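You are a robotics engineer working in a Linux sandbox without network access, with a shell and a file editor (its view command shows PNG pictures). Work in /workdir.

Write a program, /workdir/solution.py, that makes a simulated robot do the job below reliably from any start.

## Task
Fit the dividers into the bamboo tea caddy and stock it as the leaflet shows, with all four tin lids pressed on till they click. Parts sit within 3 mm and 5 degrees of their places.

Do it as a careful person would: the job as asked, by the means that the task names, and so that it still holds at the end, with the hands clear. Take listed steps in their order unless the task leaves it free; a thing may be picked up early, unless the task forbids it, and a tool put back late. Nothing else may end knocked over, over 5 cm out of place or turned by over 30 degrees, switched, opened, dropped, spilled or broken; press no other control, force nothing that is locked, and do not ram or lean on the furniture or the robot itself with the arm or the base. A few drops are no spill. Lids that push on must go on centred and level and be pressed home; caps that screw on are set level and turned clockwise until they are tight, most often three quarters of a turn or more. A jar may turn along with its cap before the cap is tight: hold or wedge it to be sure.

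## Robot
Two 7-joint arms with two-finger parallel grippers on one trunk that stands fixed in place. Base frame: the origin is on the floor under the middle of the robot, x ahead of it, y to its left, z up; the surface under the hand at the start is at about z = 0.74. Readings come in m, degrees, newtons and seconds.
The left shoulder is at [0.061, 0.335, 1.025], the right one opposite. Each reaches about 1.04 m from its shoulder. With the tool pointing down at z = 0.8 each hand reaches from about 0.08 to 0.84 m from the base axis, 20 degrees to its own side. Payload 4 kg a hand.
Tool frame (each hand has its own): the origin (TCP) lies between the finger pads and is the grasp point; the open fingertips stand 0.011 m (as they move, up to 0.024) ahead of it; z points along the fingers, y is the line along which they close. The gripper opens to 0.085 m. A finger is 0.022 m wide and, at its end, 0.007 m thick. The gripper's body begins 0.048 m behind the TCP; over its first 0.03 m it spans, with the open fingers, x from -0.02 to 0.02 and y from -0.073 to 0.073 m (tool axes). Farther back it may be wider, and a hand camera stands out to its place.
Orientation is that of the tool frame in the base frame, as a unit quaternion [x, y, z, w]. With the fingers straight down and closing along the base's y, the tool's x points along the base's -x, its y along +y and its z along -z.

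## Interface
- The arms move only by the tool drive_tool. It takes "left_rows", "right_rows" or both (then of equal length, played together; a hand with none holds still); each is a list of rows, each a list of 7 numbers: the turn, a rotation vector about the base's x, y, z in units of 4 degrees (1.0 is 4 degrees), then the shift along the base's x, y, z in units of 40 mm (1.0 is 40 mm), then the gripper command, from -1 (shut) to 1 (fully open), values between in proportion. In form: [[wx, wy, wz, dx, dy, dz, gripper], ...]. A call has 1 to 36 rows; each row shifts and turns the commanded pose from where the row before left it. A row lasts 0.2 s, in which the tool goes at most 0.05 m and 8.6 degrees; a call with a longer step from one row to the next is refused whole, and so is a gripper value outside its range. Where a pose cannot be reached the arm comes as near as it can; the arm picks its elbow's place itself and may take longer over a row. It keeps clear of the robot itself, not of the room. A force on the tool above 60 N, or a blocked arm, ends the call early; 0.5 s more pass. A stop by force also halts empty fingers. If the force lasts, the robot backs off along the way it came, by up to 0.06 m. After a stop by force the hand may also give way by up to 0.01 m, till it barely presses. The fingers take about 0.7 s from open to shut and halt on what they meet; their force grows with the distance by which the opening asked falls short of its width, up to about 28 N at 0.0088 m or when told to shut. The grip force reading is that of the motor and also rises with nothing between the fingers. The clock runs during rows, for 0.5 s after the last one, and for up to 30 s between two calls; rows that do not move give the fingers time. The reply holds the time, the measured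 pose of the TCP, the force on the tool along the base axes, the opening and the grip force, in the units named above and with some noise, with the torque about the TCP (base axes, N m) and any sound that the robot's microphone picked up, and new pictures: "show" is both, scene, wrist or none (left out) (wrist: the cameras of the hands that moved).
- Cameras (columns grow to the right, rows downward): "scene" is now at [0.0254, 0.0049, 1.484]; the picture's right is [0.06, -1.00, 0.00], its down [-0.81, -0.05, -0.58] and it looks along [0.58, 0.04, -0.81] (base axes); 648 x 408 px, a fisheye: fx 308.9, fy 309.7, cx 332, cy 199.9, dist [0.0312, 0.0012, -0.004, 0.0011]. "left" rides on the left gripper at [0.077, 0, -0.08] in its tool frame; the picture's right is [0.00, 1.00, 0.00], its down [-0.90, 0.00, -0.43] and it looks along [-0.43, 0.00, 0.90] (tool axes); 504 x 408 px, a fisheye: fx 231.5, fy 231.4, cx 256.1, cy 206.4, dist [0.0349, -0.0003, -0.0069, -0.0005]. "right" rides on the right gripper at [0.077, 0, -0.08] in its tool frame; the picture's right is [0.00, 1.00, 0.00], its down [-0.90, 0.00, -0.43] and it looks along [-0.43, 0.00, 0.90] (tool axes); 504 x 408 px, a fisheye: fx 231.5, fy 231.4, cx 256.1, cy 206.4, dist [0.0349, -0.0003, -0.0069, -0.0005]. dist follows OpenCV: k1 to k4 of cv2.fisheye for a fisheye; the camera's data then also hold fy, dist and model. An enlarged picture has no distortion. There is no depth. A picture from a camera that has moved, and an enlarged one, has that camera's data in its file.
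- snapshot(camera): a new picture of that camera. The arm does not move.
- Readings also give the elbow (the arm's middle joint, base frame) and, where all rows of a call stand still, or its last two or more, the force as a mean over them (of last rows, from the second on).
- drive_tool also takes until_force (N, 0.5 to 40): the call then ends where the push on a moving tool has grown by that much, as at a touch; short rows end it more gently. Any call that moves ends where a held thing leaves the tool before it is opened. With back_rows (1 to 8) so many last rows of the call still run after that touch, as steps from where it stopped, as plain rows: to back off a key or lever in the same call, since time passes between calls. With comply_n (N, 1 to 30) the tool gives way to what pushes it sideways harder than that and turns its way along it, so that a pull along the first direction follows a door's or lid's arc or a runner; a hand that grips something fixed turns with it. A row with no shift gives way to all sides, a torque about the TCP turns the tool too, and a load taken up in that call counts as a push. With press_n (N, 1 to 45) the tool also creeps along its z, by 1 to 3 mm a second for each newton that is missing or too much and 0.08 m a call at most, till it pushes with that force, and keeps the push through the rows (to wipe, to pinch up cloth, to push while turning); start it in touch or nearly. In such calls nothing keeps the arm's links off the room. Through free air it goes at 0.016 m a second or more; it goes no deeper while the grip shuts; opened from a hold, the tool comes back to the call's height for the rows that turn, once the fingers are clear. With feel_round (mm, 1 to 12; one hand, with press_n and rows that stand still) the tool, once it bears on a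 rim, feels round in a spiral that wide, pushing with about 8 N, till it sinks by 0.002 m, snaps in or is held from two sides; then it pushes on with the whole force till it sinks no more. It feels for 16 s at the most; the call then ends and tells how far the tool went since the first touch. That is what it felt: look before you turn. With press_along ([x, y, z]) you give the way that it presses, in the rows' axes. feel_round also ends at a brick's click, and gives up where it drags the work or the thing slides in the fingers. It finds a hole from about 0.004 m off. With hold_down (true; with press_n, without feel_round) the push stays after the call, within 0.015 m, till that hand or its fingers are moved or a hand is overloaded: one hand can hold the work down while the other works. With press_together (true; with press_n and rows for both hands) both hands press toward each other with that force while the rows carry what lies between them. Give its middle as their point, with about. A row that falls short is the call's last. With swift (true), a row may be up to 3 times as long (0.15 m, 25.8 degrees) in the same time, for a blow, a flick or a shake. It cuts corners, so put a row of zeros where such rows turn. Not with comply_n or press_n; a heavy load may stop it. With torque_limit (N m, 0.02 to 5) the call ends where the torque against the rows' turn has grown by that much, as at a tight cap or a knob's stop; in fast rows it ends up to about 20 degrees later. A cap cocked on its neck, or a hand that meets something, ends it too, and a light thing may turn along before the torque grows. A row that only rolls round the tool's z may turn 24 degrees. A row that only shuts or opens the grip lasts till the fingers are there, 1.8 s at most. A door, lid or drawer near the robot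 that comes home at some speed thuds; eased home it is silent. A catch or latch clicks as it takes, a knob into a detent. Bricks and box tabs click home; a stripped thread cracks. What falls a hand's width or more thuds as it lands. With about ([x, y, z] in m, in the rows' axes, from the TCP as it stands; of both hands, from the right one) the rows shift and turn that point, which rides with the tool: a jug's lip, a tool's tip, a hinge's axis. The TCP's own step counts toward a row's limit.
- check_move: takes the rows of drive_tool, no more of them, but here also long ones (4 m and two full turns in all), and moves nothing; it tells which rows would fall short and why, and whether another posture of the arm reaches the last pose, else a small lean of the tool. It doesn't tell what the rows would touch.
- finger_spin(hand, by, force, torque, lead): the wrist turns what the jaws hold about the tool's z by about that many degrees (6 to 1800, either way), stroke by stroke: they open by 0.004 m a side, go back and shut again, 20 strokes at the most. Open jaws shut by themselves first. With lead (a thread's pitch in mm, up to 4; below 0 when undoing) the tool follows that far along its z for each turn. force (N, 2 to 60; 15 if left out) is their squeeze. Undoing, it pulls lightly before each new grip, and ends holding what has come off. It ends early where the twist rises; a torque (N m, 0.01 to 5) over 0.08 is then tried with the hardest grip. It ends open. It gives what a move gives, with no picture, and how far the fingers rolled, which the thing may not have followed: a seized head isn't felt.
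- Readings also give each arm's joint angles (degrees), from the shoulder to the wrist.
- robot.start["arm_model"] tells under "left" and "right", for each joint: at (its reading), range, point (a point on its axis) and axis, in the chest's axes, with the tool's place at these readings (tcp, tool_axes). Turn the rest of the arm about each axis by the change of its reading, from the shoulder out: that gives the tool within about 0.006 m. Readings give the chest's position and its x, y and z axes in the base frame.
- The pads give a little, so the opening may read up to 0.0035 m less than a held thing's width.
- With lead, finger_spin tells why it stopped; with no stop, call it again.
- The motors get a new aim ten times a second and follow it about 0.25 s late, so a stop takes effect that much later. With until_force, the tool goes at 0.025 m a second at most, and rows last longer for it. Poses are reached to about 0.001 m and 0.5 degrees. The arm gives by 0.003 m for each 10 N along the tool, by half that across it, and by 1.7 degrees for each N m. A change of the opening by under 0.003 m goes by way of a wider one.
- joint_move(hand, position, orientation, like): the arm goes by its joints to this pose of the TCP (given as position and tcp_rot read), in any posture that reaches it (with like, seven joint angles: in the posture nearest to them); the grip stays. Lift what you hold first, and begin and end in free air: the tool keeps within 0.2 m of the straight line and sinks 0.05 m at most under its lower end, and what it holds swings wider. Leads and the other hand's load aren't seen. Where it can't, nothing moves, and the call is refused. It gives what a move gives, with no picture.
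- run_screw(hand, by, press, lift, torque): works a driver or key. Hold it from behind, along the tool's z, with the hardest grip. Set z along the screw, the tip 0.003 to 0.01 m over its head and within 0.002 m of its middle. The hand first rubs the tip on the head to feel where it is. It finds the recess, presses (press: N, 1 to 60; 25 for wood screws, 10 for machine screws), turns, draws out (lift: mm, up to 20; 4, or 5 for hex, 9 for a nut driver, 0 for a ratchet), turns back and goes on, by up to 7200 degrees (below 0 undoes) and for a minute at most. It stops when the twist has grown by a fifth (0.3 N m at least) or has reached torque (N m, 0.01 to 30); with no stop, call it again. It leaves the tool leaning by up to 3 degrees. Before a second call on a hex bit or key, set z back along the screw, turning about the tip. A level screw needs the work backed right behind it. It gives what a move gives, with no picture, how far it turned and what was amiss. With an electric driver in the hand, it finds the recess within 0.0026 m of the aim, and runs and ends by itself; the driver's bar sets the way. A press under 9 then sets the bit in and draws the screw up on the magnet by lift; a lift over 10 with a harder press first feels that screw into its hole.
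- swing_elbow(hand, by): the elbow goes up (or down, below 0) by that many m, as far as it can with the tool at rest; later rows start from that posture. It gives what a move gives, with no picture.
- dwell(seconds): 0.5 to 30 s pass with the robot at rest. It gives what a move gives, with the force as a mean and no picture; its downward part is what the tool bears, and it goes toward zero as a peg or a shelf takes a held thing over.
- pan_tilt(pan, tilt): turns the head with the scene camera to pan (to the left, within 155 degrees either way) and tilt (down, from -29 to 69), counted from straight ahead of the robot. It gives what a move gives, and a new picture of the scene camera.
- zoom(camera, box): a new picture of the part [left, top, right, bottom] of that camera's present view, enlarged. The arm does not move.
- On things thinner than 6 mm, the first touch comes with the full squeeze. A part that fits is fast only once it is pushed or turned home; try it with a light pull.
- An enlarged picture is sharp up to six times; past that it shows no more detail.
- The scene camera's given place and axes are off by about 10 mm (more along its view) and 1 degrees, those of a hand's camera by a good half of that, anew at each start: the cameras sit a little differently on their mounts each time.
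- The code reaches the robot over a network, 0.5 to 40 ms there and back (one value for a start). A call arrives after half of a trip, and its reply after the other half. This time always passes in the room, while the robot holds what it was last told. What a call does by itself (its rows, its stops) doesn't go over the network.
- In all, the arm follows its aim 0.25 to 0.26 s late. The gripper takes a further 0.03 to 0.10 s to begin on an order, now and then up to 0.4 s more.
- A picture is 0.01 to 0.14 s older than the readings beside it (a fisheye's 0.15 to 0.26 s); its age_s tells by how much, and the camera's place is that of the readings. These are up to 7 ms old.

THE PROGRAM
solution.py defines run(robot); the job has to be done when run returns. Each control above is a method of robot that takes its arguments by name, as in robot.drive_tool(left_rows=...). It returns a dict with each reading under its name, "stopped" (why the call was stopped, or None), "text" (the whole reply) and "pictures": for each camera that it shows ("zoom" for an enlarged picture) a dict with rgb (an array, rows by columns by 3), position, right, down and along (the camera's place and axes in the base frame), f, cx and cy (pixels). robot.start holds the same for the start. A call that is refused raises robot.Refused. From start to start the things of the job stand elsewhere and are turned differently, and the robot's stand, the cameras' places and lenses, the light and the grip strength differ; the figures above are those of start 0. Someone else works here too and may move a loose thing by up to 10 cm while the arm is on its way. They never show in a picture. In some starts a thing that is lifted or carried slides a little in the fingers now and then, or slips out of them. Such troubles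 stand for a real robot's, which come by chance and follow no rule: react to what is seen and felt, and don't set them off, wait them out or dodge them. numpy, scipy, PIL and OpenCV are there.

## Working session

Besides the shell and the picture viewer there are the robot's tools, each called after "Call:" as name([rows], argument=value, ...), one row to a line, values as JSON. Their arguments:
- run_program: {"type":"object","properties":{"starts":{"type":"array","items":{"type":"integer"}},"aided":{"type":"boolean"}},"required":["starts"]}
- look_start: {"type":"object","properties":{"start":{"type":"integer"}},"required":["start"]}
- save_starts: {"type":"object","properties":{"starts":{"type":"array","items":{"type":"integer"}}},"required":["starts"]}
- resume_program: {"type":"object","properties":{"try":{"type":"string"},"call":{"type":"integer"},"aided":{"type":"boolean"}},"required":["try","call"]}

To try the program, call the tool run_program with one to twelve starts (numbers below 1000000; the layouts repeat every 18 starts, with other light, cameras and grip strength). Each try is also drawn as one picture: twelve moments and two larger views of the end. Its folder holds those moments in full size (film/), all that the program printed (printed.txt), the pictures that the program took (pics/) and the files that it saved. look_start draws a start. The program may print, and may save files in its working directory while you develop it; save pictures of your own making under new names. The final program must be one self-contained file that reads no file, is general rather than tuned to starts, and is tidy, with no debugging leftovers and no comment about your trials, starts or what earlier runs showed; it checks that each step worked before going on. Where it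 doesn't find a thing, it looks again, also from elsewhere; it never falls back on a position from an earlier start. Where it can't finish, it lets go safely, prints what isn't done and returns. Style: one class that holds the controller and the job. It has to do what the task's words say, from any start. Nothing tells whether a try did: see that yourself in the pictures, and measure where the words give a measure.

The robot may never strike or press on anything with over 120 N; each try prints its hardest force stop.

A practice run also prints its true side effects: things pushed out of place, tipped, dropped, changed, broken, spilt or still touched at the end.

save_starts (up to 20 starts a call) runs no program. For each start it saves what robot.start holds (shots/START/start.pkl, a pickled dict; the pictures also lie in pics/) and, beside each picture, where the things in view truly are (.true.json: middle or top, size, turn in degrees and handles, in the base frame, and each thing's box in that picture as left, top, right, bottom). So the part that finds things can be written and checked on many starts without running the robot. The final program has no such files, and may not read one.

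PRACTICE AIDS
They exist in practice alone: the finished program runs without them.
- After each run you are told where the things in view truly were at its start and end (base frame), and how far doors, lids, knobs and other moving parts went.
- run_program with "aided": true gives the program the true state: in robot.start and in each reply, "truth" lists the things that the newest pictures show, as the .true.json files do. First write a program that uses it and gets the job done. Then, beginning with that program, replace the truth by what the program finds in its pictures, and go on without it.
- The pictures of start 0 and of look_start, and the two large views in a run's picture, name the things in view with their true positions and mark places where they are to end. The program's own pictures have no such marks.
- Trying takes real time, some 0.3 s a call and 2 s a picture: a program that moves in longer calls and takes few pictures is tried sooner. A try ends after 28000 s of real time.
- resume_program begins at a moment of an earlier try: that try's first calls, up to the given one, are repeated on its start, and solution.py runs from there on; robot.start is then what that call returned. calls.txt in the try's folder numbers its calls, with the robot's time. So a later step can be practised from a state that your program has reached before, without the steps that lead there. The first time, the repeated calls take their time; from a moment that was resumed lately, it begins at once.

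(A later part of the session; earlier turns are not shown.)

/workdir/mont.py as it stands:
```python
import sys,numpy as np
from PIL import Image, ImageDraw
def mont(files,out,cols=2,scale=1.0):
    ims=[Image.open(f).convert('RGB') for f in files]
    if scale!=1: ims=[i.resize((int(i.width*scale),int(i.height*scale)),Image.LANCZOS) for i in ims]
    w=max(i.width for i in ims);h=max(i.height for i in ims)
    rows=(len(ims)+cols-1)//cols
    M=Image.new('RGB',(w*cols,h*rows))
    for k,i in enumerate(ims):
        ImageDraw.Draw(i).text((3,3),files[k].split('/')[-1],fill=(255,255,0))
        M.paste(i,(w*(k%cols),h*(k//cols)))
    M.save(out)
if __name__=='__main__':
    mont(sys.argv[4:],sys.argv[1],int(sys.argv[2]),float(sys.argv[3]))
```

View /workdir/tmp/a.png

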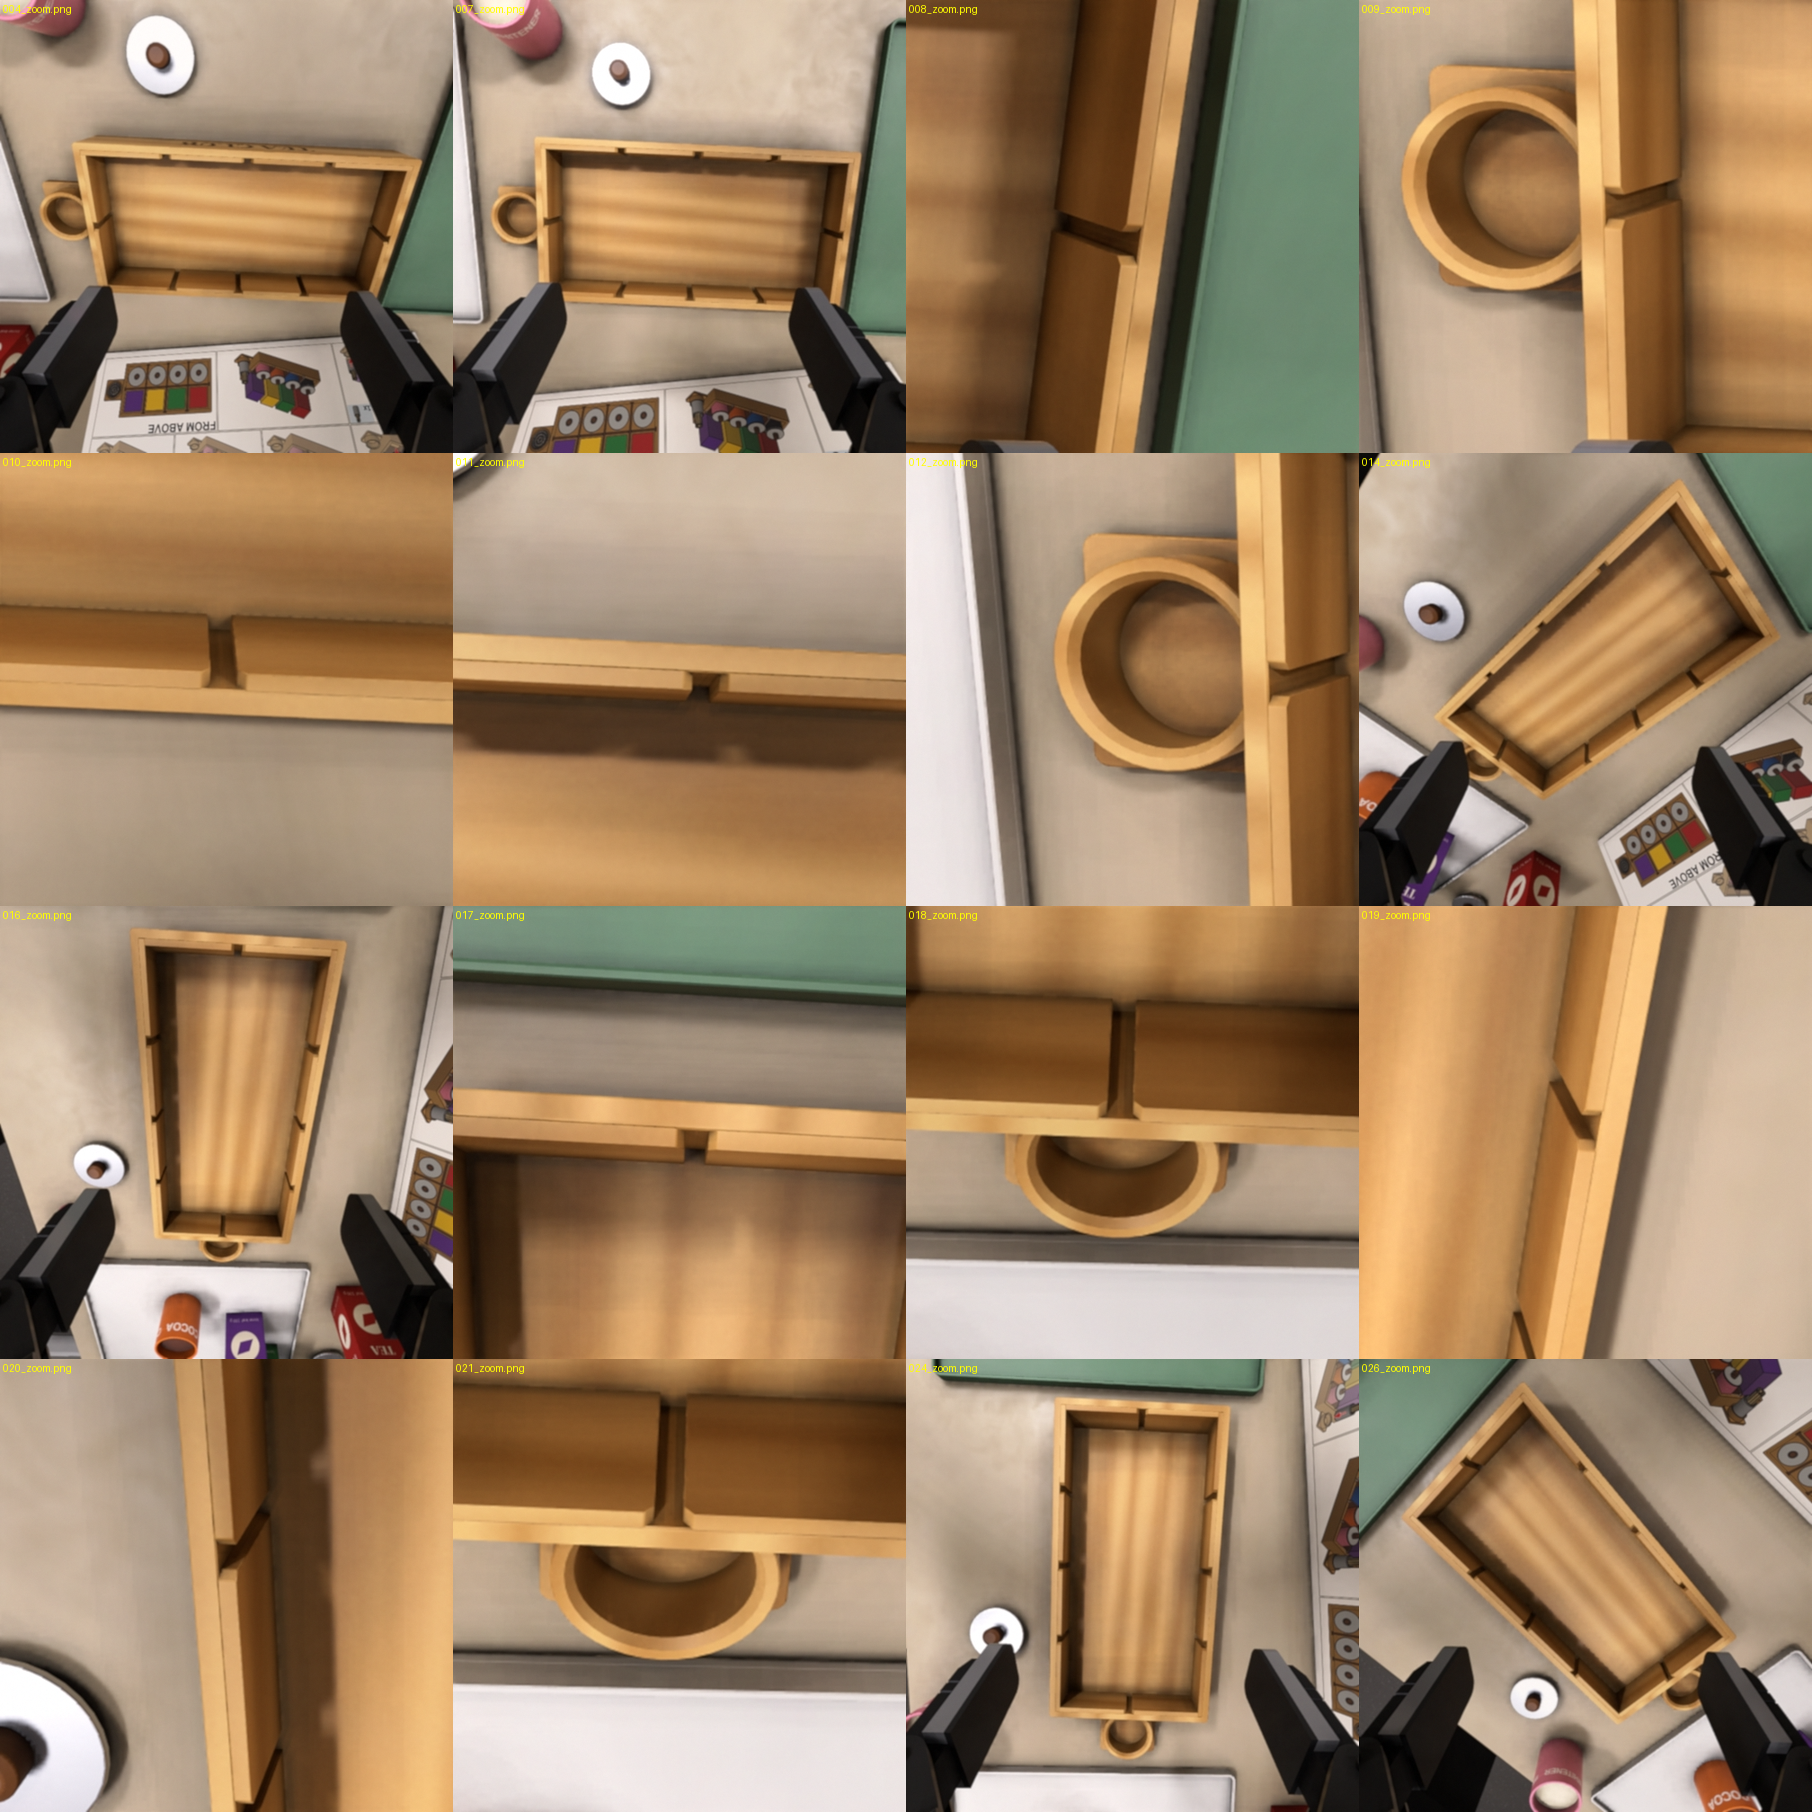

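```bash
cd /workdir; R=runs/003_start0; python3 mont.py tmp/a.png 4 0.9 $(ls $R/pics/*zoom.png | tail -13) $R/pics/056_left.png; python3 - <<'E'
import pickle,numpy as np
from scipy.spatial.transform import Rotation as Rot
L=pickle.load(open('/workdir/runs/003_start0/log.pkl','rb'))
for l in L[:20]:
    P=l['pic'];A=np.array([P['right'],P['down'],P['along']]).T
    print(l['tag'],np.round(l['R'].T@(P['position']-l['p'])*1e3,2),np.round(Rot.from_matrix(l['R'].T@A).as_euler('xyz',degrees=True),2),np.round(P['position'],4),P['f'],P['cx'],P['cy'],P['rgb'].shape)
E
```

```text
caddy [ 77.2    0.45 -79.4 ] [-2.556e+01 -7.000e-02  8.998e+01] [0.4935 0.1725 1.0305] 318.2 256.8 253.9 (504, 504, 3)
caddy [ 77.03   0.28 -79.45] [-2.546e+01 -7.000e-02  8.997e+01] [0.5707 0.1695 1.0521] 317.1 252.1 250.3 (504, 504, 3)
detail [ 77.     0.28 -79.35] [-2.546e+01 -8.000e-02  8.997e+01] [0.5707 0.1695 1.052 ] 1201.1 -429.9 226.5 (504, 504, 3)
detail [ 77.     0.28 -79.35] [-2.546e+01 -8.000e-02  8.997e+01] [0.5707 0.1695 1.052 ] 1234.9 865.3 242.1 (504, 504, 3)
detail [ 77.     0.28 -79.35] [-2.545e+01 -8.000e-02  8.997e+01] [0.5707 0.1695 1.052 ] 1379.2 200.5 -105.0 (504, 504, 3)
detail [ 77.     0.28 -79.35] [-2.545e+01 -7.000e-02  8.997e+01] [0.5707 0.1695 1.052 ] 1265.5 201.6 571.6 (504, 504, 3)
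detail [ 76.97   0.28 -79.26] [-2.545e+01 -7.000e-02  8.997e+01] [0.5707 0.1695 1.0519] 1299.4 1027.0 267.8 (504, 504, 3)
caddy [ 77.31   0.14 -79.67] [-2.556e+01  5.000e-02  8.999e+01] [0.5294 0.2583 1.0303] 318.2 248.5 256.3 (504, 504, 3)
caddy [ 77.04  -0.49 -79.07] [-25.53   0.1   89.94] [0.6188 0.2961 1.0312] 321.9 255.6 249.2 (504, 504, 3)
detail [ 77.14  -0.49 -78.97] [-25.53   0.1   89.91] [0.6188 0.2962 1.0311] 911.3 247.3 832.3 (504, 504, 3)
detail [ 77.14  -0.49 -78.97] [-25.52   0.1   89.89] [0.6188 0.2962 1.0311] 1564.1 274.9 -347.6 (504, 504, 3)
detail [ 77.14  -0.59 -78.87] [-25.52   0.11  89.87] [0.6187 0.2962 1.031 ] 1321.8 -79.7 257.2 (504, 504, 3)
detail [ 77.04  -0.59 -78.97] [-25.52   0.12  89.86] [0.6187 0.2961 1.0311] 1329.4 602.0 263.8 (504, 504, 3)
detail [ 77.04  -0.69 -78.97] [-25.51   0.12  89.85] [0.6186 0.2961 1.0311] 1754.8 282.0 -469.6 (504, 504, 3)
caddy [ 7.713e+01 -1.000e-02 -7.917e+01] [-2.558e+01  7.000e-02  8.998e+01] [0.6166 0.1976 1.0583] 322.7 253.2 251.6 (504, 504, 3)
caddy [ 76.91  -0.57 -79.04] [-2.547e+01  5.000e-02  8.998e+01] [0.6729 0.2247 1.0477] 320.3 254.5 255.2 (504, 504, 3)
caddy [ 76.33  -0.24 -79.41] [-2.536e+01  6.000e-02  8.992e+01] [0.6197 0.1715 1.0585] 320.3 252.0 255.0 (504, 504, 3)
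caddy [ 77.01  -0.11 -79.29] [-2.551e+01  3.000e-02  8.993e+01] [0.7035 0.2808 1.0213] 314.2 236.6 237.4 (504, 504, 3)
caddy [ 77.37   0.41 -79.24] [-2.556e+01 -5.000e-02  9.000e+01] [0.4842 0.3038 0.9898] 321.9 255.6 253.9 (504, 504, 3)
caddy [ 76.98   0.12 -79.39] [-25.47  -0.    90.  ] [0.4939 0.1015 1.0219] 320.3 252.0 255.0 (504, 504, 3)
```

View /workdir/tmp/a.png

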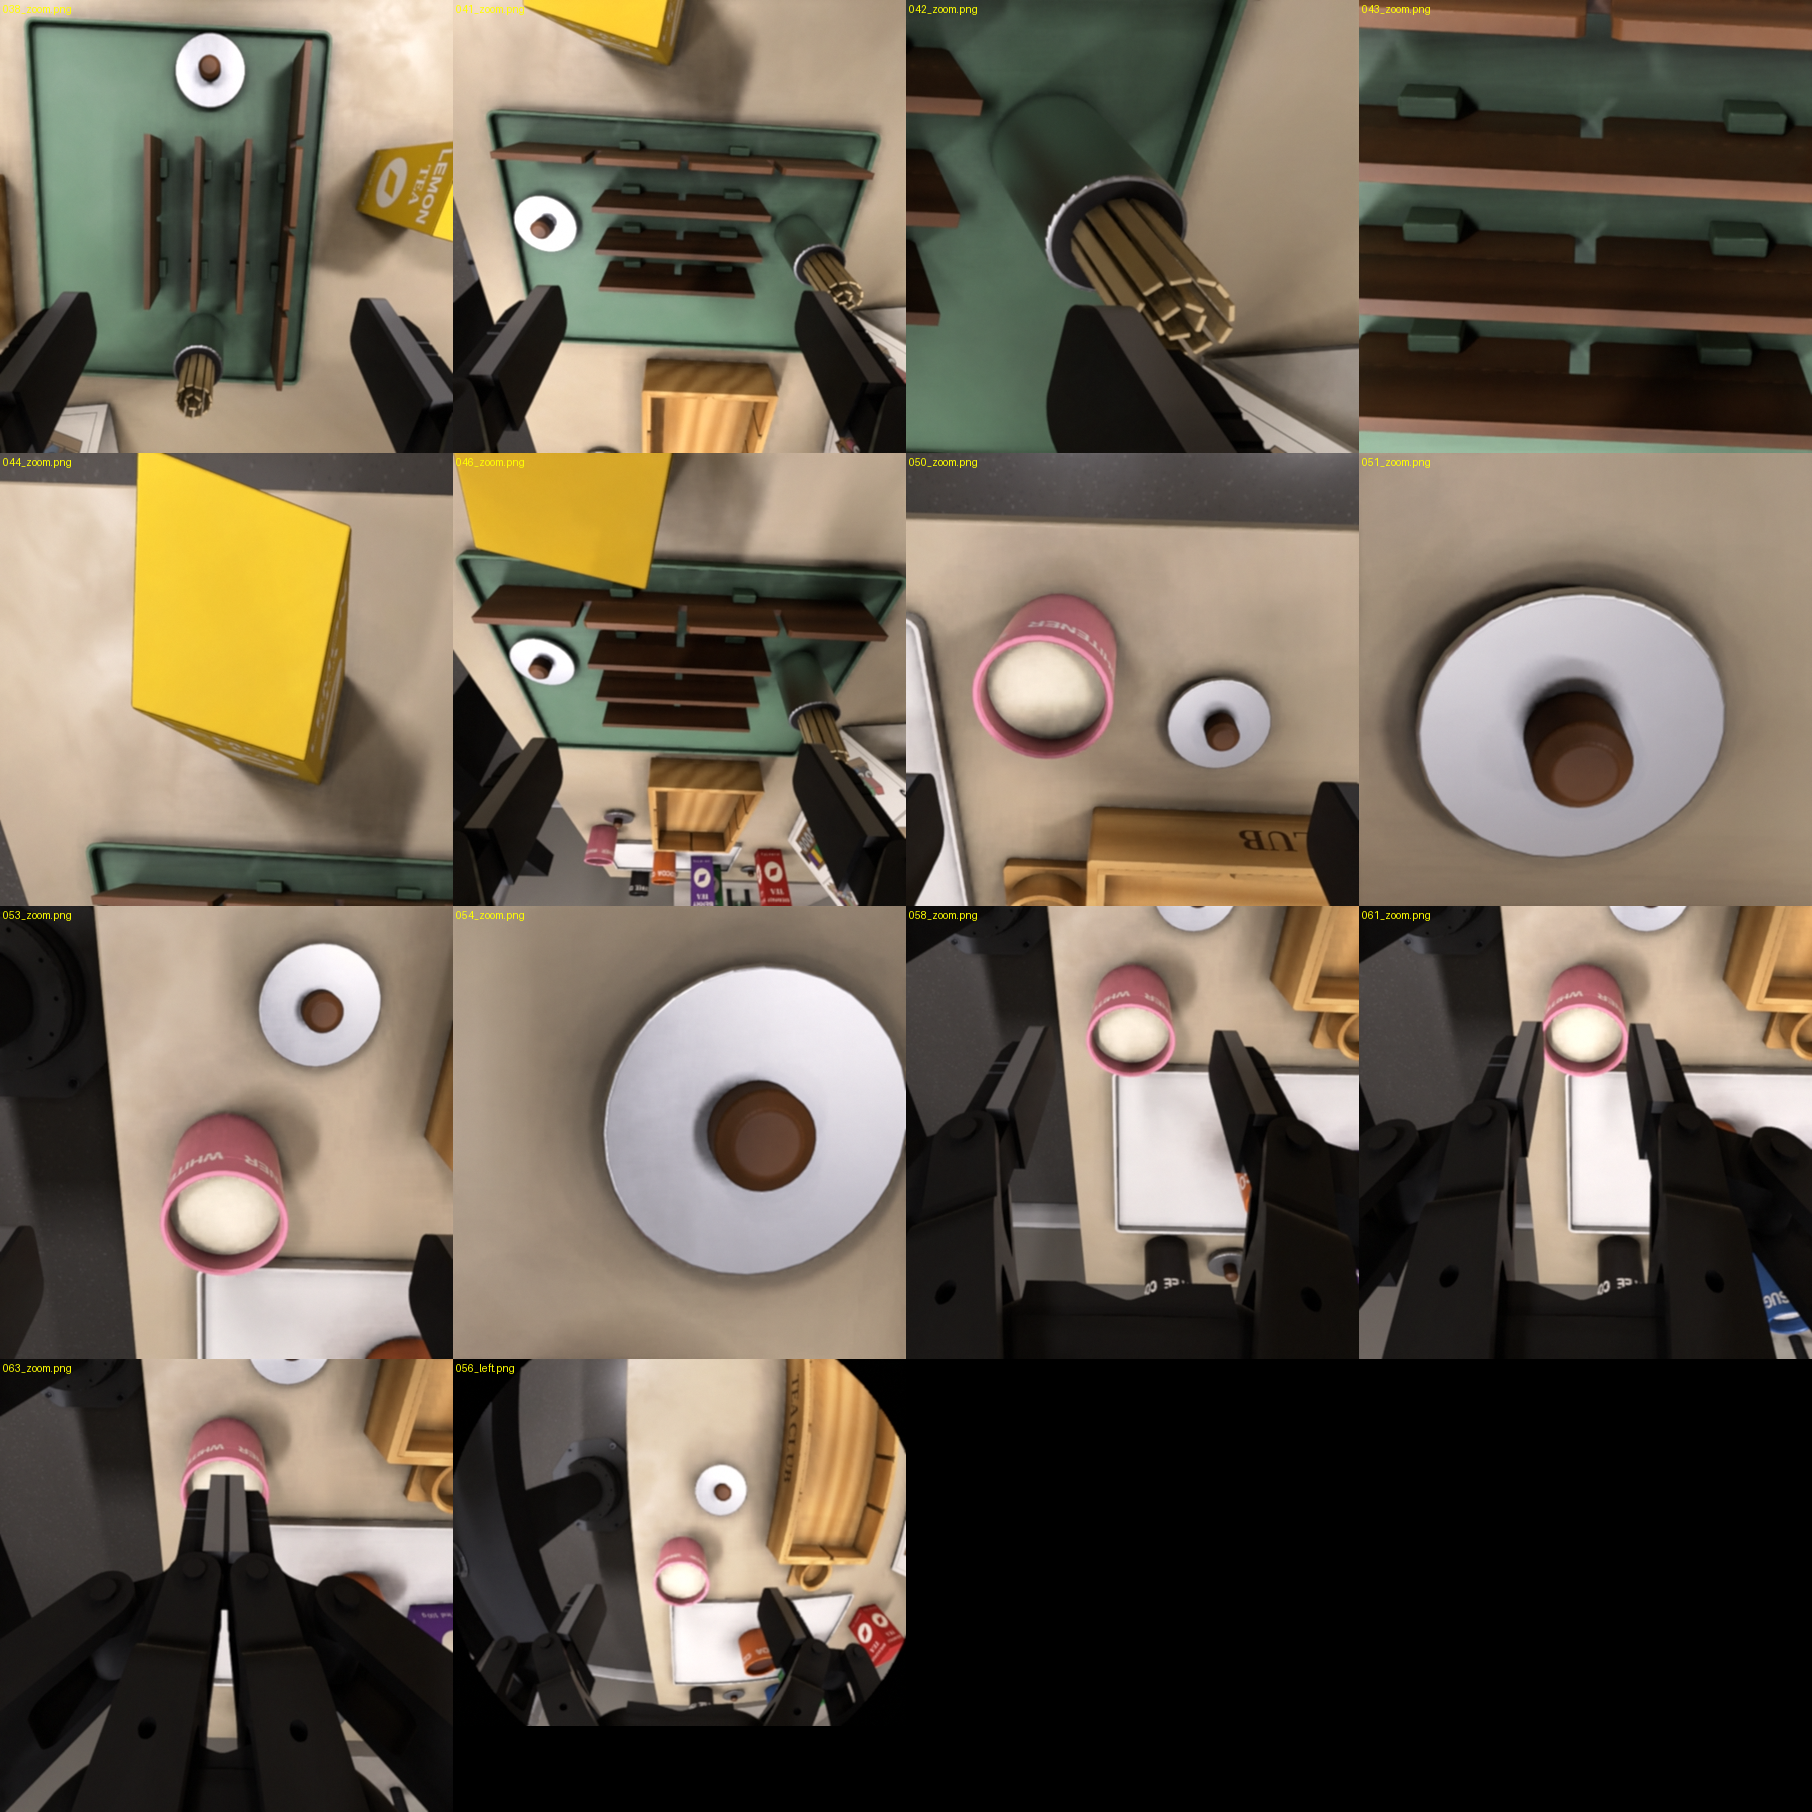

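```bash
cd /workdir; cp solution.py explore1.py; cat > solution.py <<'E'
import sys; sys.path.insert(0,'/workdir')
from explore1 import *
def run(robot):
    x=X(robot); h='left'
    def st(tag,p,R):
        r=x.last; p1,R1=x.pose(h)
        print(tag,r['time_s'],np.round((p1-p)*1e3,1),np.round(Rot.from_matrix(R1@R.T).as_rotvec(degrees=True),2),r[h+'_force'])
    def cam():
        r=robot.zoom(camera=h,box=[200,150,300,250]); P=r['pictures']['zoom']; A=np.array([P['right'],P['down'],P['along']]).T
        p,R=x.pose(h); print('   cam',np.round(R.T@(P['position']-p)*1e3,2),np.round(Rot.from_matrix(R.T@A).as_euler('xyz',degrees=True),2))
    for p,R in [([0.55,0.3,0.95],ori(-90)),([0.62,0.2,0.9],ori(-60,10)),([0.45,0.45,0.92],ori(-170))]:
        p=np.array(p); x.move(h,p,R); cam()
        for i in range(3): x.last=robot.dwell(seconds=0.5); st('dwell',p,R)
        cam()
        x.last=robot.drive_tool(left_rows=[[0,0,0,0,0,0,1]]); st('zero row',p,R)
        x.last=robot.drive_tool(left_rows=[[0,0,0,0,0,0,1]]); st('zero row',p,R)
        for i in range(3): x.move(h,p,R)
        cam()
        for i in range(6): x.last=robot.drive_tool(left_rows=[[0,0,0,0.0005/0.04,0,0,1]]); st('x+.5',p,R)
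        for i in range(4): x.last=robot.drive_tool(left_rows=[[0,0,0.05,0,0,0,1]]); st('yaw+.2',p,R)
        for i in range(4): x.last=robot.drive_tool(left_rows=[[0,0,0,0,0,-0.002/0.04,1]]*5); st('z-10',p,R)
        for i in range(2): x.last=robot.drive_tool(left_rows=[[0,0,0,0,0,0.004/0.04,1]]*5,until_force=5); st('z+20',p,R)
    print(x.last['text'])
E
```

```text
(no output)
```

Call:
run_program(starts=[0])

```text
start 0: the program ran to its end; ended at 80 s after 84 calls; force stops 0; side effects: none; picture: runs/004_start0/film.png
truly, at the start (base frame, m): bamboo tea caddy middle [0.618, 0.154, 0.762], turned -91.0 degrees; long divider middle [0.585, 0.583, 0.766], turned -2.0 degrees; short divider middle [0.584, 0.545, 0.766], turned -92.0 degrees; short divider middle [0.583, 0.507, 0.766], turned -92.0 degrees; short divider middle [0.582, 0.469, 0.766], turned -92.0 degrees; black coffee tin middle [0.479, -0.345, 0.771], turned -95.0 degrees; blue sugar tin middle [0.674, -0.366, 0.771], turned 121.0 degrees; orange cocoa tin middle [0.557, -0.135, 0.775], turned 39.0 degrees; pink whitener tin middle [0.432, 0.024, 0.771], turned -126.0 degrees; red tea packet middle [0.81, -0.117, 0.797], turned 1.0 degrees; green tea packet middle [0.68, -0.257, 0.801], turned -90.0 degrees; yellow tea packet middle [0.552, 0.683, 0.797], turned -14.0 degrees; purple tea packet middle [0.652, -0.177, 0.801], turned -85.0 degrees; stirrer pot middle [0.694, 0.512, 0.793], turned -76.0 degrees; tin lid middle [0.797, -0.276, 0.752], turned -25.0 degrees; tin lid middle [0.563, -0.37, 0.752], turned -179.0 degrees
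truly, at the end (base frame, m): bamboo tea caddy middle [0.618, 0.154, 0.762], turned -91.0 degrees; long divider middle [0.585, 0.583, 0.766], turned -2.0 degrees; short divider middle [0.584, 0.545, 0.766], turned -92.0 degrees; short divider middle [0.583, 0.507, 0.766], turned -92.0 degrees; short divider middle [0.582, 0.469, 0.766], turned -92.0 degrees; black coffee tin middle [0.479, -0.345, 0.771], turned -95.0 degrees; blue sugar tin middle [0.674, -0.366, 0.771], turned 121.0 degrees; orange cocoa tin middle [0.557, -0.135, 0.775], turned 39.0 degrees; pink whitener tin middle [0.432, 0.024, 0.771], turned -126.0 degrees; red tea packet middle [0.81, -0.117, 0.797], turned 1.0 degrees; green tea packet middle [0.68, -0.257, 0.801], turned -90.0 degrees; yellow tea packet middle [0.552, 0.683, 0.797], turned -14.0 degrees; purple tea packet middle [0.652, -0.177, 0.801], turned -85.0 degrees; stirrer pot middle [0.694, 0.512, 0.793], turned -76.0 degrees; tin lid middle [0.797, -0.276, 0.752], turned -25.0 degrees; tin lid middle [0.563, -0.37, 0.752], turned -179.0 degrees
.6] [-0.08 -0.35  0.44] [0.2, 0.4, -0.1]
dwell 59.2 [-0.5 -0.5 -0.6] [-0.08 -0.35  0.44] [0.4, 0.0, -0.6]
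   cam [ 76.81  -0.27 -79.26] [-25.46   0.15  89.94]
zero row 60.0 [-0.5 -0.5 -0.6] [-0.08 -0.35  0.44] [-0.4, -0.6, 1.3]
zero row 60.8 [-0.5 -0.5 -0.6] [-0.08 -0.35  0.44] [-0.2, 0.2, 0.2]
left err mm [ 0.5 -0.5  0.4] deg [-0.25  0.21 -0.13] [-24.0, 22.2, -9.1, 104.2, 4.1, 54.1, 3.3] None
left err mm [-0.2  0.4  0.3] deg [ 0.45  0.15 -0.13] [-23.7, 22.1, -8.9, 104.5, 4.6, 53.9, 2.8] None
left err mm [-0.4  0.1 -0.2] deg [-0.25  0.21 -0.02] [-24.1, 22.2, -9.1, 104.4, 4.0, 54.0, 3.4] None
   cam [ 76.49  -0.1  -79.33] [-2.540e+01  3.000e-02  8.997e+01]
x+.5 63.8 [ 1.1  0.1 -0.4] [-0.24  0.09 -0.13] [1.1, 0.7, -0.8]
x+.5 64.6 [ 0.9  0.1 -0.8] [-0.25  0.21 -0.13] [-0.2, -0.2, 0.0]
x+.5 65.3 [ 1.9  0.2 -0.9] [-0.13  0.22 -0.13] [0.3, 0.5, 0.9]
x+.5 66.1 [ 1.9  0.1 -1. ] [-0.25  0.21 -0.13] [0.3, 0.2, -0.6]
x+.5 66.8 [ 2.7  0.4 -0.8] [-0.25  0.21 -0.13] [0.9, -0.7, -0.7]
x+.5 67.6 [ 3.9  0.6 -0.5] [-0.12  0.1  -0.13] [0.0, 0.4, 0.1]
yaw+.2 68.3 [ 3.3  0.3 -0.9] [-0.22 -0.13  0.21] [-0.3, 0.2, -0.2]
yaw+.2 69.1 [ 3.3  0.1 -1.2] [-0.22 -0.13  0.21] [0.7, -0.6, -0.3]
yaw+.2 69.8 [ 3.3  0.1 -1.2] [-0.22 -0.13  0.67] [0.1, -0.3, -0.4]
yaw+.2 70.6 [ 3.3  0.2 -1.1] [-0.22 -0.13  0.67] [-0.5, -0.1, 0.3]
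z-10 72.1 [  2.7   0.2 -10.4] [-0.22 -0.13  0.67] [0.4, -0.3, 0.5]
z-10 73.7 [  3.    0.2 -20.6] [-0.22 -0.13  0.67] [0.6, 0.1, -0.6]
z-10 75.2 [  3.4   0.1 -30.6] [-0.22 -0.13  0.67] [0.5, 0.3, 0.0]
z-10 76.8 [  2.9   0.1 -41. ] [-0.22 -0.13  0.67] [0.0, 0.6, 0.4]
z+20 78.3 [  3.2  -0.1 -21.1] [-0.22 -0.13  0.67] [0.8, -0.1, 0.2]
z+20 79.9 [ 3.1 -0.3 -0.5] [-0.22 -0.13  0.67] [0.4, 0.0, 0.6]
time_s: 79.9
left_position: [0.4531, 0.4497, 0.9195]
left_tcp_rot: [0.996, 0.093, 0.001, 0.002]
left_force: [0.4, 0.0, 0.6]
left_moment: [-0.01, 0.0, -0.01]
left_finger_gap: 0.085
left_gripper_force: 0.1
left_joint angles: [-23.6, 22.3, -8.6, 104.2, 3.8, 53.7, 2.8]
left_elbow: [0.2027, 0.3988, 1.4137]
right_position: [0.3758, -0.0182, 1.0252]
right_tcp_rot: [0.0, 1.0, 0.0, 0.0]
right_force: [0.2, -0.2, -0.8]
right_moment: [0.02, 0.02, 0.01]
right_finger_gap: 0.0853
right_gripper_force: 0.0
right_joint angles: [42.2, 19.8, -3.3, 86.2, 1.1, 74.1, 134.5]
right_elbow: [0.1699, -0.2393, 1.4209]
left joints allow a turn about the tool's z of: [230.0, -250.0]
chest position: [0.0, 0.0, 1.0247]
chest axes: [[1.0, 0.0, 0.0], [0.0, 1.0, 0.0], [0.0, 0.0, 1.0]]
head pan, tilt: [3.4, 54.3]
```

```bash
cd /workdir; head -85 runs/004_start0/printed.txt | cut -c1-130
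```

```text
left err mm [ 0.2 -0.6  0.2] deg [-0.08 -0.08 -0.  ] [9.4, 29.2, 9.4, 85.9, -5.1, 65.2, -89.0] None
   cam [ 76.89  -0.19 -79.21] [-2.556e+01  5.000e-02  8.995e+01]
dwell 4.2 [-0.1 -0.4  0.7] [-0.08 -0.24  0.16] [0.7, -0.1, -0.4]
dwell 5.3 [-0.1 -0.4  0.6] [-0.08 -0.24  0.16] [0.4, -0.5, 0.4]
dwell 6.3 [-0.1 -0.4  0.6] [-0.08 -0.24  0.16] [0.2, 0.1, 0.0]
   cam [ 76.99  -0.35 -79.21] [-25.58   0.    89.97]
zero row 7.1 [-0.1 -0.4  0.6] [-0.08 -0.24  0.16] [0.2, 0.4, 0.2]
zero row 7.8 [-0.1 -0.4  0.6] [-0.08 -0.24  0.16] [0.4, -0.1, 0.2]
left err mm [ 0.2 -0.3  0.3] deg [-0.16  0.32  0.16] [9.3, 29.4, 9.4, 85.5, -5.2, 65.8, -89.0] None
left err mm [-0.1  0.3 -0.5] deg [ 0.4  -0.08 -0.4 ] [9.6, 29.2, 9.5, 86.1, -4.7, 65.0, -89.0] None
left err mm [-0.3 -1.   0.2] deg [-0.08 -0.24  0.08] [9.4, 29.1, 9.5, 86.1, -5.2, 65.1, -89.1] None
   cam [ 77.59  -0.35 -79.31] [-2.558e+01 -1.000e-02  8.988e+01]
x+.5 11.0 [-0.2 -1.   0.2] [-0.08 -0.24  0.08] [0.0, -0.3, -0.5]
x+.5 11.8 [ 0.9 -0.6  0.4] [-0.08 -0.24  0.08] [0.0, 0.2, 0.2]
x+.5 12.5 [ 0.9 -0.6  0.3] [-0.08 -0.24  0.08] [0.4, 0.1, 1.0]
x+.5 13.3 [ 1.8 -0.7  0.3] [-0.08 -0.24  0.08] [0.1, -0.8, -0.1]
x+.5 14.0 [ 1.8 -0.7  0.2] [-0.08 -0.24  0.08] [0.1, -1.0, 0.2]
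x+.5 14.8 [ 3.  -0.4  0.3] [-0.08 -0.24  0.08] [-0.3, -0.1, 0.3]
yaw+.2 15.5 [ 2.9 -0.4  0.2] [-0.08 -0.24  0.08] [-0.7, -1.3, 0.5]
yaw+.2 16.3 [ 2.9 -0.5  0.3] [-0.08 -0.24  0.65] [0.3, -1.0, 0.1]
yaw+.2 17.0 [ 3.  -0.5  0.3] [-0.08 -0.24  0.65] [0.1, 0.0, 0.2]
yaw+.2 17.8 [ 2.9 -0.2  0.3] [-0.08 -0.24  1.13] [0.0, 0.5, 0.1]
z-10 19.3 [ 2.4 -0.4 -9.6] [-0.08 -0.08  1.13] [-1.1, -1.0, 0.2]
z-10 20.9 [  2.6  -0.3 -20.1] [-0.08 -0.08  1.13] [-0.5, -0.3, -0.6]
z-10 22.4 [  3.   -0.2 -29.8] [-0.08 -0.08  1.13] [0.2, -1.0, 0.9]
z-10 23.9 [  2.5  -0.3 -39.9] [-0.08 -0.08  1.13] [-0.8, -0.3, 0.7]
z+20 25.5 [  3.5  -0.3 -19.9] [-0.08 -0.24  1.13] [0.2, 0.2, 0.3]
z+20 27.0 [ 3.  -0.5  0.2] [-0.08 -0.24  1.13] [0.1, 0.1, 0.2]
left err mm [-0.4 -1.1  0.5] deg [-0.07  0.25 -0.11] [25.0, 49.0, 19.0, 60.2, -7.0, 79.4, -129.6] None
   cam [ 76.94  -0.21 -79.07] [-2.557e+01 -6.000e-02  8.981e+01]
dwell 29.7 [-0.4 -0.3  0. ] [-0.17  0.31 -0.1 ] [-0.1, 0.5, -0.3]
dwell 30.7 [-0.4 -0.3 -0.1] [-0.17  0.31 -0.1 ] [-0.1, -0.1, 0.7]
dwell 31.8 [-0.4 -0.3 -0.1] [-0.17  0.31 -0.1 ] [-0.4, 0.5, -0.3]
   cam [ 77.19  -0.21 -79.5 ] [-2.558e+01 -2.000e-02  8.993e+01]
zero row 32.5 [-0.4 -0.3 -0.1] [-0.17  0.31 -0.1 ] [0.5, -1.0, 0.2]
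zero row 33.3 [-0.4 -0.3 -0.1] [-0.17  0.31 -0.1 ] [0.2, 0.2, 0.0]
left err mm [ 0.2 -0.2 -0.1] deg [-0.15 -0.1  -0.13] [25.1, 48.8, 19.1, 60.8, -7.0, 78.7, -129.6] None
left err mm [0.2 0.9 0. ] deg [-0.05 -0.16 -0.14] [25.0, 48.7, 19.1, 60.9, -7.0, 78.6, -129.5] None
left err mm [-0.1  0.  -0.3] deg [0.15 0.1  0.38] [25.2, 49.1, 19.3, 60.4, -7.0, 79.2, -130.0] None
   cam [ 77.38  -0.17 -78.87] [-2.562e+01  3.000e-02  8.996e+01]
x+.5 36.3 [ 0.7 -0.5 -0.4] [0.08 0.01 0.28] [-0.4, -0.5, 0.5]
x+.5 37.1 [ 0.6 -0.5 -0.5] [0.08 0.01 0.28] [-0.1, 0.8, -0.4]
x+.5 37.8 [ 1.4 -0.2 -0.4] [0.08 0.01 0.28] [0.5, -0.3, 0.0]
x+.5 38.6 [ 1.4 -0.2 -0.4] [0.08 0.01 0.28] [-0.1, -0.1, -0.8]
x+.5 39.3 [ 2.6 -0.3 -0.5] [0.08 0.01 0.28] [-0.3, -0.5, 1.2]
x+.5 40.1 [ 2.6 -0.4 -0.5] [0.08 0.01 0.28] [0.5, 0.4, 0.6]
yaw+.2 40.8 [ 2.6 -0.4 -0.5] [0.08 0.01 0.28] [0.6, -0.5, 0.3]
yaw+.2 41.6 [ 2.6 -0.4 -0.5] [0.08 0.01 0.28] [0.9, 0.0, -0.4]
yaw+.2 42.3 [ 2.6 -0.3 -0.4] [0.07 0.12 0.8 ] [0.3, -0.3, 0.8]
yaw+.2 43.1 [ 2.6 -0.4 -0.5] [0.07 0.12 0.8 ] [0.5, 0.2, 0.3]
z-10 44.6 [  2.6  -0.1 -10.4] [0.07 0.12 0.8 ] [0.1, 0.0, -0.3]
z-10 46.1 [  3.   -0.1 -19.6] [0.07 0.12 0.8 ] [-0.9, -0.2, -0.3]
z-10 47.7 [  3.5  -0.1 -29.6] [0.07 0.12 0.8 ] [0.4, 0.4, 0.2]
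z-10 49.2 [  2.5   0.  -39.7] [0.07 0.12 0.8 ] [0.6, -0.3, -0.9]
z+20 50.8 [  2.9  -0.1 -19.7] [0.01 0.03 0.8 ] [-0.8, -0.3, 0.3]
z+20 52.3 [ 2.9 -0.4  0.1] [0.07 0.12 0.8 ] [-0.2, 0.0, 0.5]
left err mm [-0.7 -0.5 -0.6] deg [-0.19 -0.48  0.33] [-24.3, 21.9, -9.1, 105.0, 3.8, 53.1, 3.3] None
   cam [ 76.94  -0.15 -79.22] [-25.52   0.1   89.94]
dwell 57.2 [-0.5 -0.5 -0.7] [-0.08 -0.35  0.44] [-0.4, -0.7, -0.8]
dwell 58.2 [-0.5 -0.5 -0.6] [-0.08 -0.35  0.44] [0.2, 0.4, -0.1]
dwell 59.2 [-0.5 -0.5 -0.6] [-0.08 -0.35  0.44] [0.4, 0.0, -0.6]
   cam [ 76.81  -0.27 -79.26] [-25.46   0.15  89.94]
zero row 60.0 [-0.5 -0.5 -0.6] [-0.08 -0.35  0.44] [-0.4, -0.6, 1.3]
zero row 60.8 [-0.5 -0.5 -0.6] [-0.08 -0.35  0.44] [-0.2, 0.2, 0.2]
left err mm [ 0.5 -0.5  0.4] deg [-0.25  0.21 -0.13] [-24.0, 22.2, -9.1, 104.2, 4.1, 54.1, 3.3] None
left err mm [-0.2  0.4  0.3] deg [ 0.45  0.15 -0.13] [-23.7, 22.1, -8.9, 104.5, 4.6, 53.9, 2.8] None
left err mm [-0.4  0.1 -0.2] deg [-0.25  0.21 -0.02] [-24.1, 22.2, -9.1, 104.4, 4.0, 54.0, 3.4] None
   cam [ 76.49  -0.1  -79.33] [-2.540e+01  3.000e-02  8.997e+01]
x+.5 63.8 [ 1.1  0.1 -0.4] [-0.24  0.09 -0.13] [1.1, 0.7, -0.8]
x+.5 64.6 [ 0.9  0.1 -0.8] [-0.25  0.21 -0.13] [-0.2, -0.2, 0.0]
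x+.5 65.3 [ 1.9  0.2 -0.9] [-0.13  0.22 -0.13] [0.3, 0.5, 0.9]
x+.5 66.1 [ 1.9  0.1 -1. ] [-0.25  0.21 -0.13] [0.3, 0.2, -0.6]
x+.5 66.8 [ 2.7  0.4 -0.8] [-0.25  0.21 -0.13] [0.9, -0.7, -0.7]
x+.5 67.6 [ 3.9  0.6 -0.5] [-0.12  0.1  -0.13] [0.0, 0.4, 0.1]
yaw+.2 68.3 [ 3.3  0.3 -0.9] [-0.22 -0.13  0.21] [-0.3, 0.2, -0.2]
yaw+.2 69.1 [ 3.3  0.1 -1.2] [-0.22 -0.13  0.21] [0.7, -0.6, -0.3]
yaw+.2 69.8 [ 3.3  0.1 -1.2] [-0.22 -0.13  0.67] [0.1, -0.3, -0.4]
yaw+.2 70.6 [ 3.3  0.2 -1.1] [-0.22 -0.13  0.67] [-0.5, -0.1, 0.3]
z-10 72.1 [  2.7   0.2 -10.4] [-0.22 -0.13  0.67] [0.4, -0.3, 0.5]
z-10 73.7 [  3.    0.2 -20.6] [-0.22 -0.13  0.67] [0.6, 0.1, -0.6]
z-10 75.2 [  3.4   0.1 -30.6] [-0.22 -0.13  0.67] [0.5, 0.3, 0.0]
z-10 76.8 [  2.9   0.1 -41. ] [-0.22 -0.13  0.67] [0.0, 0.6, 0.4]
z+20 78.3 [  3.2  -0.1 -21.1] [-0.22 -0.13  0.67] [0.8, -0.1, 0.2]
z+20 79.9 [ 3.1 -0.3 -0.5] [-0.22 -0.13  0.67] [0.4, 0.0, 0.6]
time_s: 79.9
```

```bash
cd /workdir; cat > solution.py <<'E'
import sys; sys.path.insert(0,'/workdir')
from explore1 import *
def run(robot):
    x=X(robot); h='left'; cmd=list(x.pose(h)); rng=np.random.default_rng(0)
    def rows(p,R,v=0.04,w_=7):
        w=Rot.from_matrix(R@cmd[1].T).as_rotvec(degrees=True); d=p-cmd[0]
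        n=int(max(1,np.ceil(np.linalg.norm(d)/v-1e-6),np.ceil(np.linalg.norm(w)/w_-1e-6)))
        cmd[:]=[p,R]
        return [list(w/n/4)+list(d/n/0.04)+[1]]*n
    def err():
        p1,R1=x.pose(h); return np.r_[(p1-cmd[0])*1e3,Rot.from_matrix(R1@cmd[1].T).as_rotvec(degrees=True)]
    Z=[[0,0,0,0,0,0,1]]
    T=[(np.array([rng.uniform(.45,.68),rng.uniform(.05,.4),rng.uniform(.95,1.0)]),ori(rng.uniform(-150,-40),rng.uniform(-10,10))) for i in range(6)]
    for name,(dp,da) in dict(plain=(0,0),a=(0.003,1.2),b=(0.006,2.5),c=(0.0,1.5)).items():
        E=[]
        for p,R in T:
            rw=[]
            if da: rw+=rows(p+[0,0,dp],Rot.from_rotvec([0,0,da],degrees=True).as_matrix()@R)+Z*2
            rw+=rows(p,R)
            x.last=robot.drive_tool(left_rows=rw); e=[err()]
            x.last=robot.drive_tool(left_rows=Z*2); e.append(err())
            x.last=robot.drive_tool(left_rows=Z*4); e.append(err())
            v={'plain':.002,'a':.003,'b':.005,'c':.01}[name]
            x.last=robot.drive_tool(left_rows=rows(p-[0,0,.03],R,v)); e.append(err())
            x.last=robot.drive_tool(left_rows=Z*2); e.append(err())
            E.append(e)
        E=np.array(E); print(name); print(np.round(np.sqrt((E**2).mean(0)),2)); print(np.round(E[:,2],2))
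    print(x.last['text'])
E
```

```text
(no output)
```

Call:
run_program(starts=[0])

```text
start 0: the program ran to its end; ended at 202 s after 120 calls; force stops 0; side effects: none; picture: runs/005_start0/film.png
truly, at the start (base frame, m): bamboo tea caddy middle [0.618, 0.154, 0.762], turned -91.0 degrees; long divider middle [0.585, 0.583, 0.766], turned -2.0 degrees; short divider middle [0.584, 0.545, 0.766], turned -92.0 degrees; short divider middle [0.583, 0.507, 0.766], turned -92.0 degrees; short divider middle [0.582, 0.469, 0.766], turned -92.0 degrees; black coffee tin middle [0.479, -0.345, 0.771], turned -95.0 degrees; blue sugar tin middle [0.674, -0.366, 0.771], turned 121.0 degrees; orange cocoa tin middle [0.557, -0.135, 0.775], turned 39.0 degrees; pink whitener tin middle [0.432, 0.024, 0.771], turned -126.0 degrees; red tea packet middle [0.81, -0.117, 0.797], turned 1.0 degrees; green tea packet middle [0.68, -0.257, 0.801], turned -90.0 degrees; yellow tea packet middle [0.552, 0.683, 0.797], turned -14.0 degrees; purple tea packet middle [0.652, -0.177, 0.801], turned -85.0 degrees; stirrer pot middle [0.694, 0.512, 0.793], turned -76.0 degrees; tin lid middle [0.797, -0.276, 0.752], turned -25.0 degrees; tin lid middle [0.563, -0.37, 0.752], turned -179.0 degrees
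truly, at the end (base frame, m): bamboo tea caddy middle [0.618, 0.154, 0.762], turned -91.0 degrees; long divider middle [0.585, 0.583, 0.766], turned -2.0 degrees; short divider middle [0.584, 0.545, 0.766], turned -92.0 degrees; short divider middle [0.583, 0.507, 0.766], turned -92.0 degrees; short divider middle [0.582, 0.469, 0.766], turned -92.0 degrees; black coffee tin middle [0.479, -0.345, 0.771], turned -95.0 degrees; blue sugar tin middle [0.674, -0.366, 0.771], turned 121.0 degrees; orange cocoa tin middle [0.557, -0.135, 0.775], turned 39.0 degrees; pink whitener tin middle [0.432, 0.024, 0.771], turned -126.0 degrees; red tea packet middle [0.81, -0.117, 0.797], turned 1.0 degrees; green tea packet middle [0.68, -0.257, 0.801], turned -90.0 degrees; yellow tea packet middle [0.552, 0.683, 0.797], turned -14.0 degrees; purple tea packet middle [0.652, -0.177, 0.801], turned -85.0 degrees; stirrer pot middle [0.694, 0.512, 0.793], turned -76.0 degrees; tin lid middle [0.797, -0.276, 0.752], turned -25.0 degrees; tin lid middle [0.563, -0.37, 0.752], turned -179.0 degrees
plain
[[1.08 0.84 1.12 0.16 0.19 0.17]
 [1.18 0.87 0.92 0.15 0.17 0.08]
 [1.17 0.9  0.96 0.15 0.16 0.08]
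 [0.79 0.94 0.94 0.16 0.11 0.08]
 [0.75 0.9  0.67 0.15 0.17 0.08]]
[[-0.6  -0.73 -0.65 -0.12  0.04 -0.11]
 [-0.83 -1.42 -0.57 -0.1  -0.14 -0.13]
 [-1.25 -0.86 -1.37 -0.01 -0.2  -0.06]
 [-1.6  -1.21 -0.17  0.06 -0.3  -0.04]
 [-1.31  0.1  -1.03 -0.18 -0.08  0.  ]
 [-1.15 -0.32 -1.34  0.27 -0.04 -0.05]]
a
[[1.8  0.89 1.28 0.15 0.22 0.09]
 [1.81 0.87 1.33 0.15 0.22 0.13]
 [1.81 0.86 1.31 0.15 0.22 0.13]
 [1.74 0.58 1.61 0.16 0.18 0.11]
 [1.69 0.64 1.21 0.15 0.22 0.13]]
[[-1.6   0.37 -0.95  0.04 -0.16  0.15]
 [-1.13 -0.02 -0.67  0.06 -0.31  0.02]
 [-2.05  0.34 -0.37 -0.13 -0.24  0.16]
 [-2.3  -0.11 -1.17 -0.1  -0.26 -0.03]
 [-2.31  1.4  -1.93  0.32 -0.19 -0.07]
 [-0.95  1.48 -1.94  0.11 -0.07  0.21]]
b
[[2.66 2.3  1.36 0.28 0.32 0.17]
 [2.56 2.19 1.24 0.28 0.36 0.16]
 [2.56 2.19 1.26 0.28 0.34 0.16]
 [2.29 2.13 1.82 0.3  0.32 0.18]
 [2.28 2.14 1.52 0.29 0.39 0.16]]
[[-2.    1.87 -0.75  0.04 -0.52 -0.08]
 [-2.83  2.08 -1.07  0.3  -0.24  0.18]
 [-1.55  2.04 -1.47  0.19 -0.5   0.16]
 [-3.3   2.89 -0.87 -0.   -0.2  -0.04]
 [-2.51  2.1  -1.83  0.41 -0.27 -0.07]
 [-2.75  1.98 -1.24  0.43 -0.03  0.27]]
c
[[2.73 2.73 1.37 0.3  0.25 0.16]
 [2.77 2.76 1.27 0.31 0.24 0.17]
 [2.77 2.74 1.32 0.29 0.25 0.17]
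 [3.12 2.95 1.57 0.3  0.22 0.12]
 [2.99 3.04 1.14 0.31 0.24 0.17]]
[[-2.7   2.37 -2.05 -0.11 -0.44  0.02]
 [-2.63  1.98 -1.37  0.3  -0.09  0.36]
 [-3.25  2.34 -1.17  0.09 -0.17  0.16]
 [-2.8   3.19 -0.67  0.06 -0.3  -0.04]
 [-2.61  2.9  -0.83  0.55 -0.09 -0.07]
 [-2.55  3.38 -1.34  0.32  0.2   0.12]]
time_s: 201.6
left_position: [0.5348, 0.4026, 0.9677]
left_tcp_rot: [0.605, 0.796, 0.018, -0.024]
left_force: [-0.8, 0.2, -0.1]
left_mean force: [-0.31, 0.13, 0.16]
left_moment: [-0.02, 0.0, -0.02]
left_finger_gap: 0.085
left_gripper_force: 0.0
left_joint angles: [1.8, 27.4, 13.1, 85.8, -2.9, 67.8, -94.5]
left_elbow: [0.2545, 0.3297, 1.3987]
right_position: [0.3758, -0.0183, 1.0252]
right_tcp_rot: [0.0, 1.0, 0.0, 0.0]
right_force: [-0.4, 0.5, -1.1]
right_mean force: [-0.1, -0.01, -0.22]
right_moment: [-0.01, -0.01, 0.02]
right_finger_gap: 0.0853
right_gripper_force: 0.0
right_joint angles: [42.0, 19.8, -3.5, 86.2, 1.2, 74.1, 134.4]
right_elbow: [0.1699, -0.2393, 1.4209]
left joints allow a turn about the tool's z of: [320.0, -130.0]
chest position: [0.0, 0.0, 1.0247]
chest axes: [[1.0, 0.0, 0.0], [0.0, 1.0, 0.0], [0.0, 0.0, 1.0]]
head pan, tilt: [3.4, 54.3]
```

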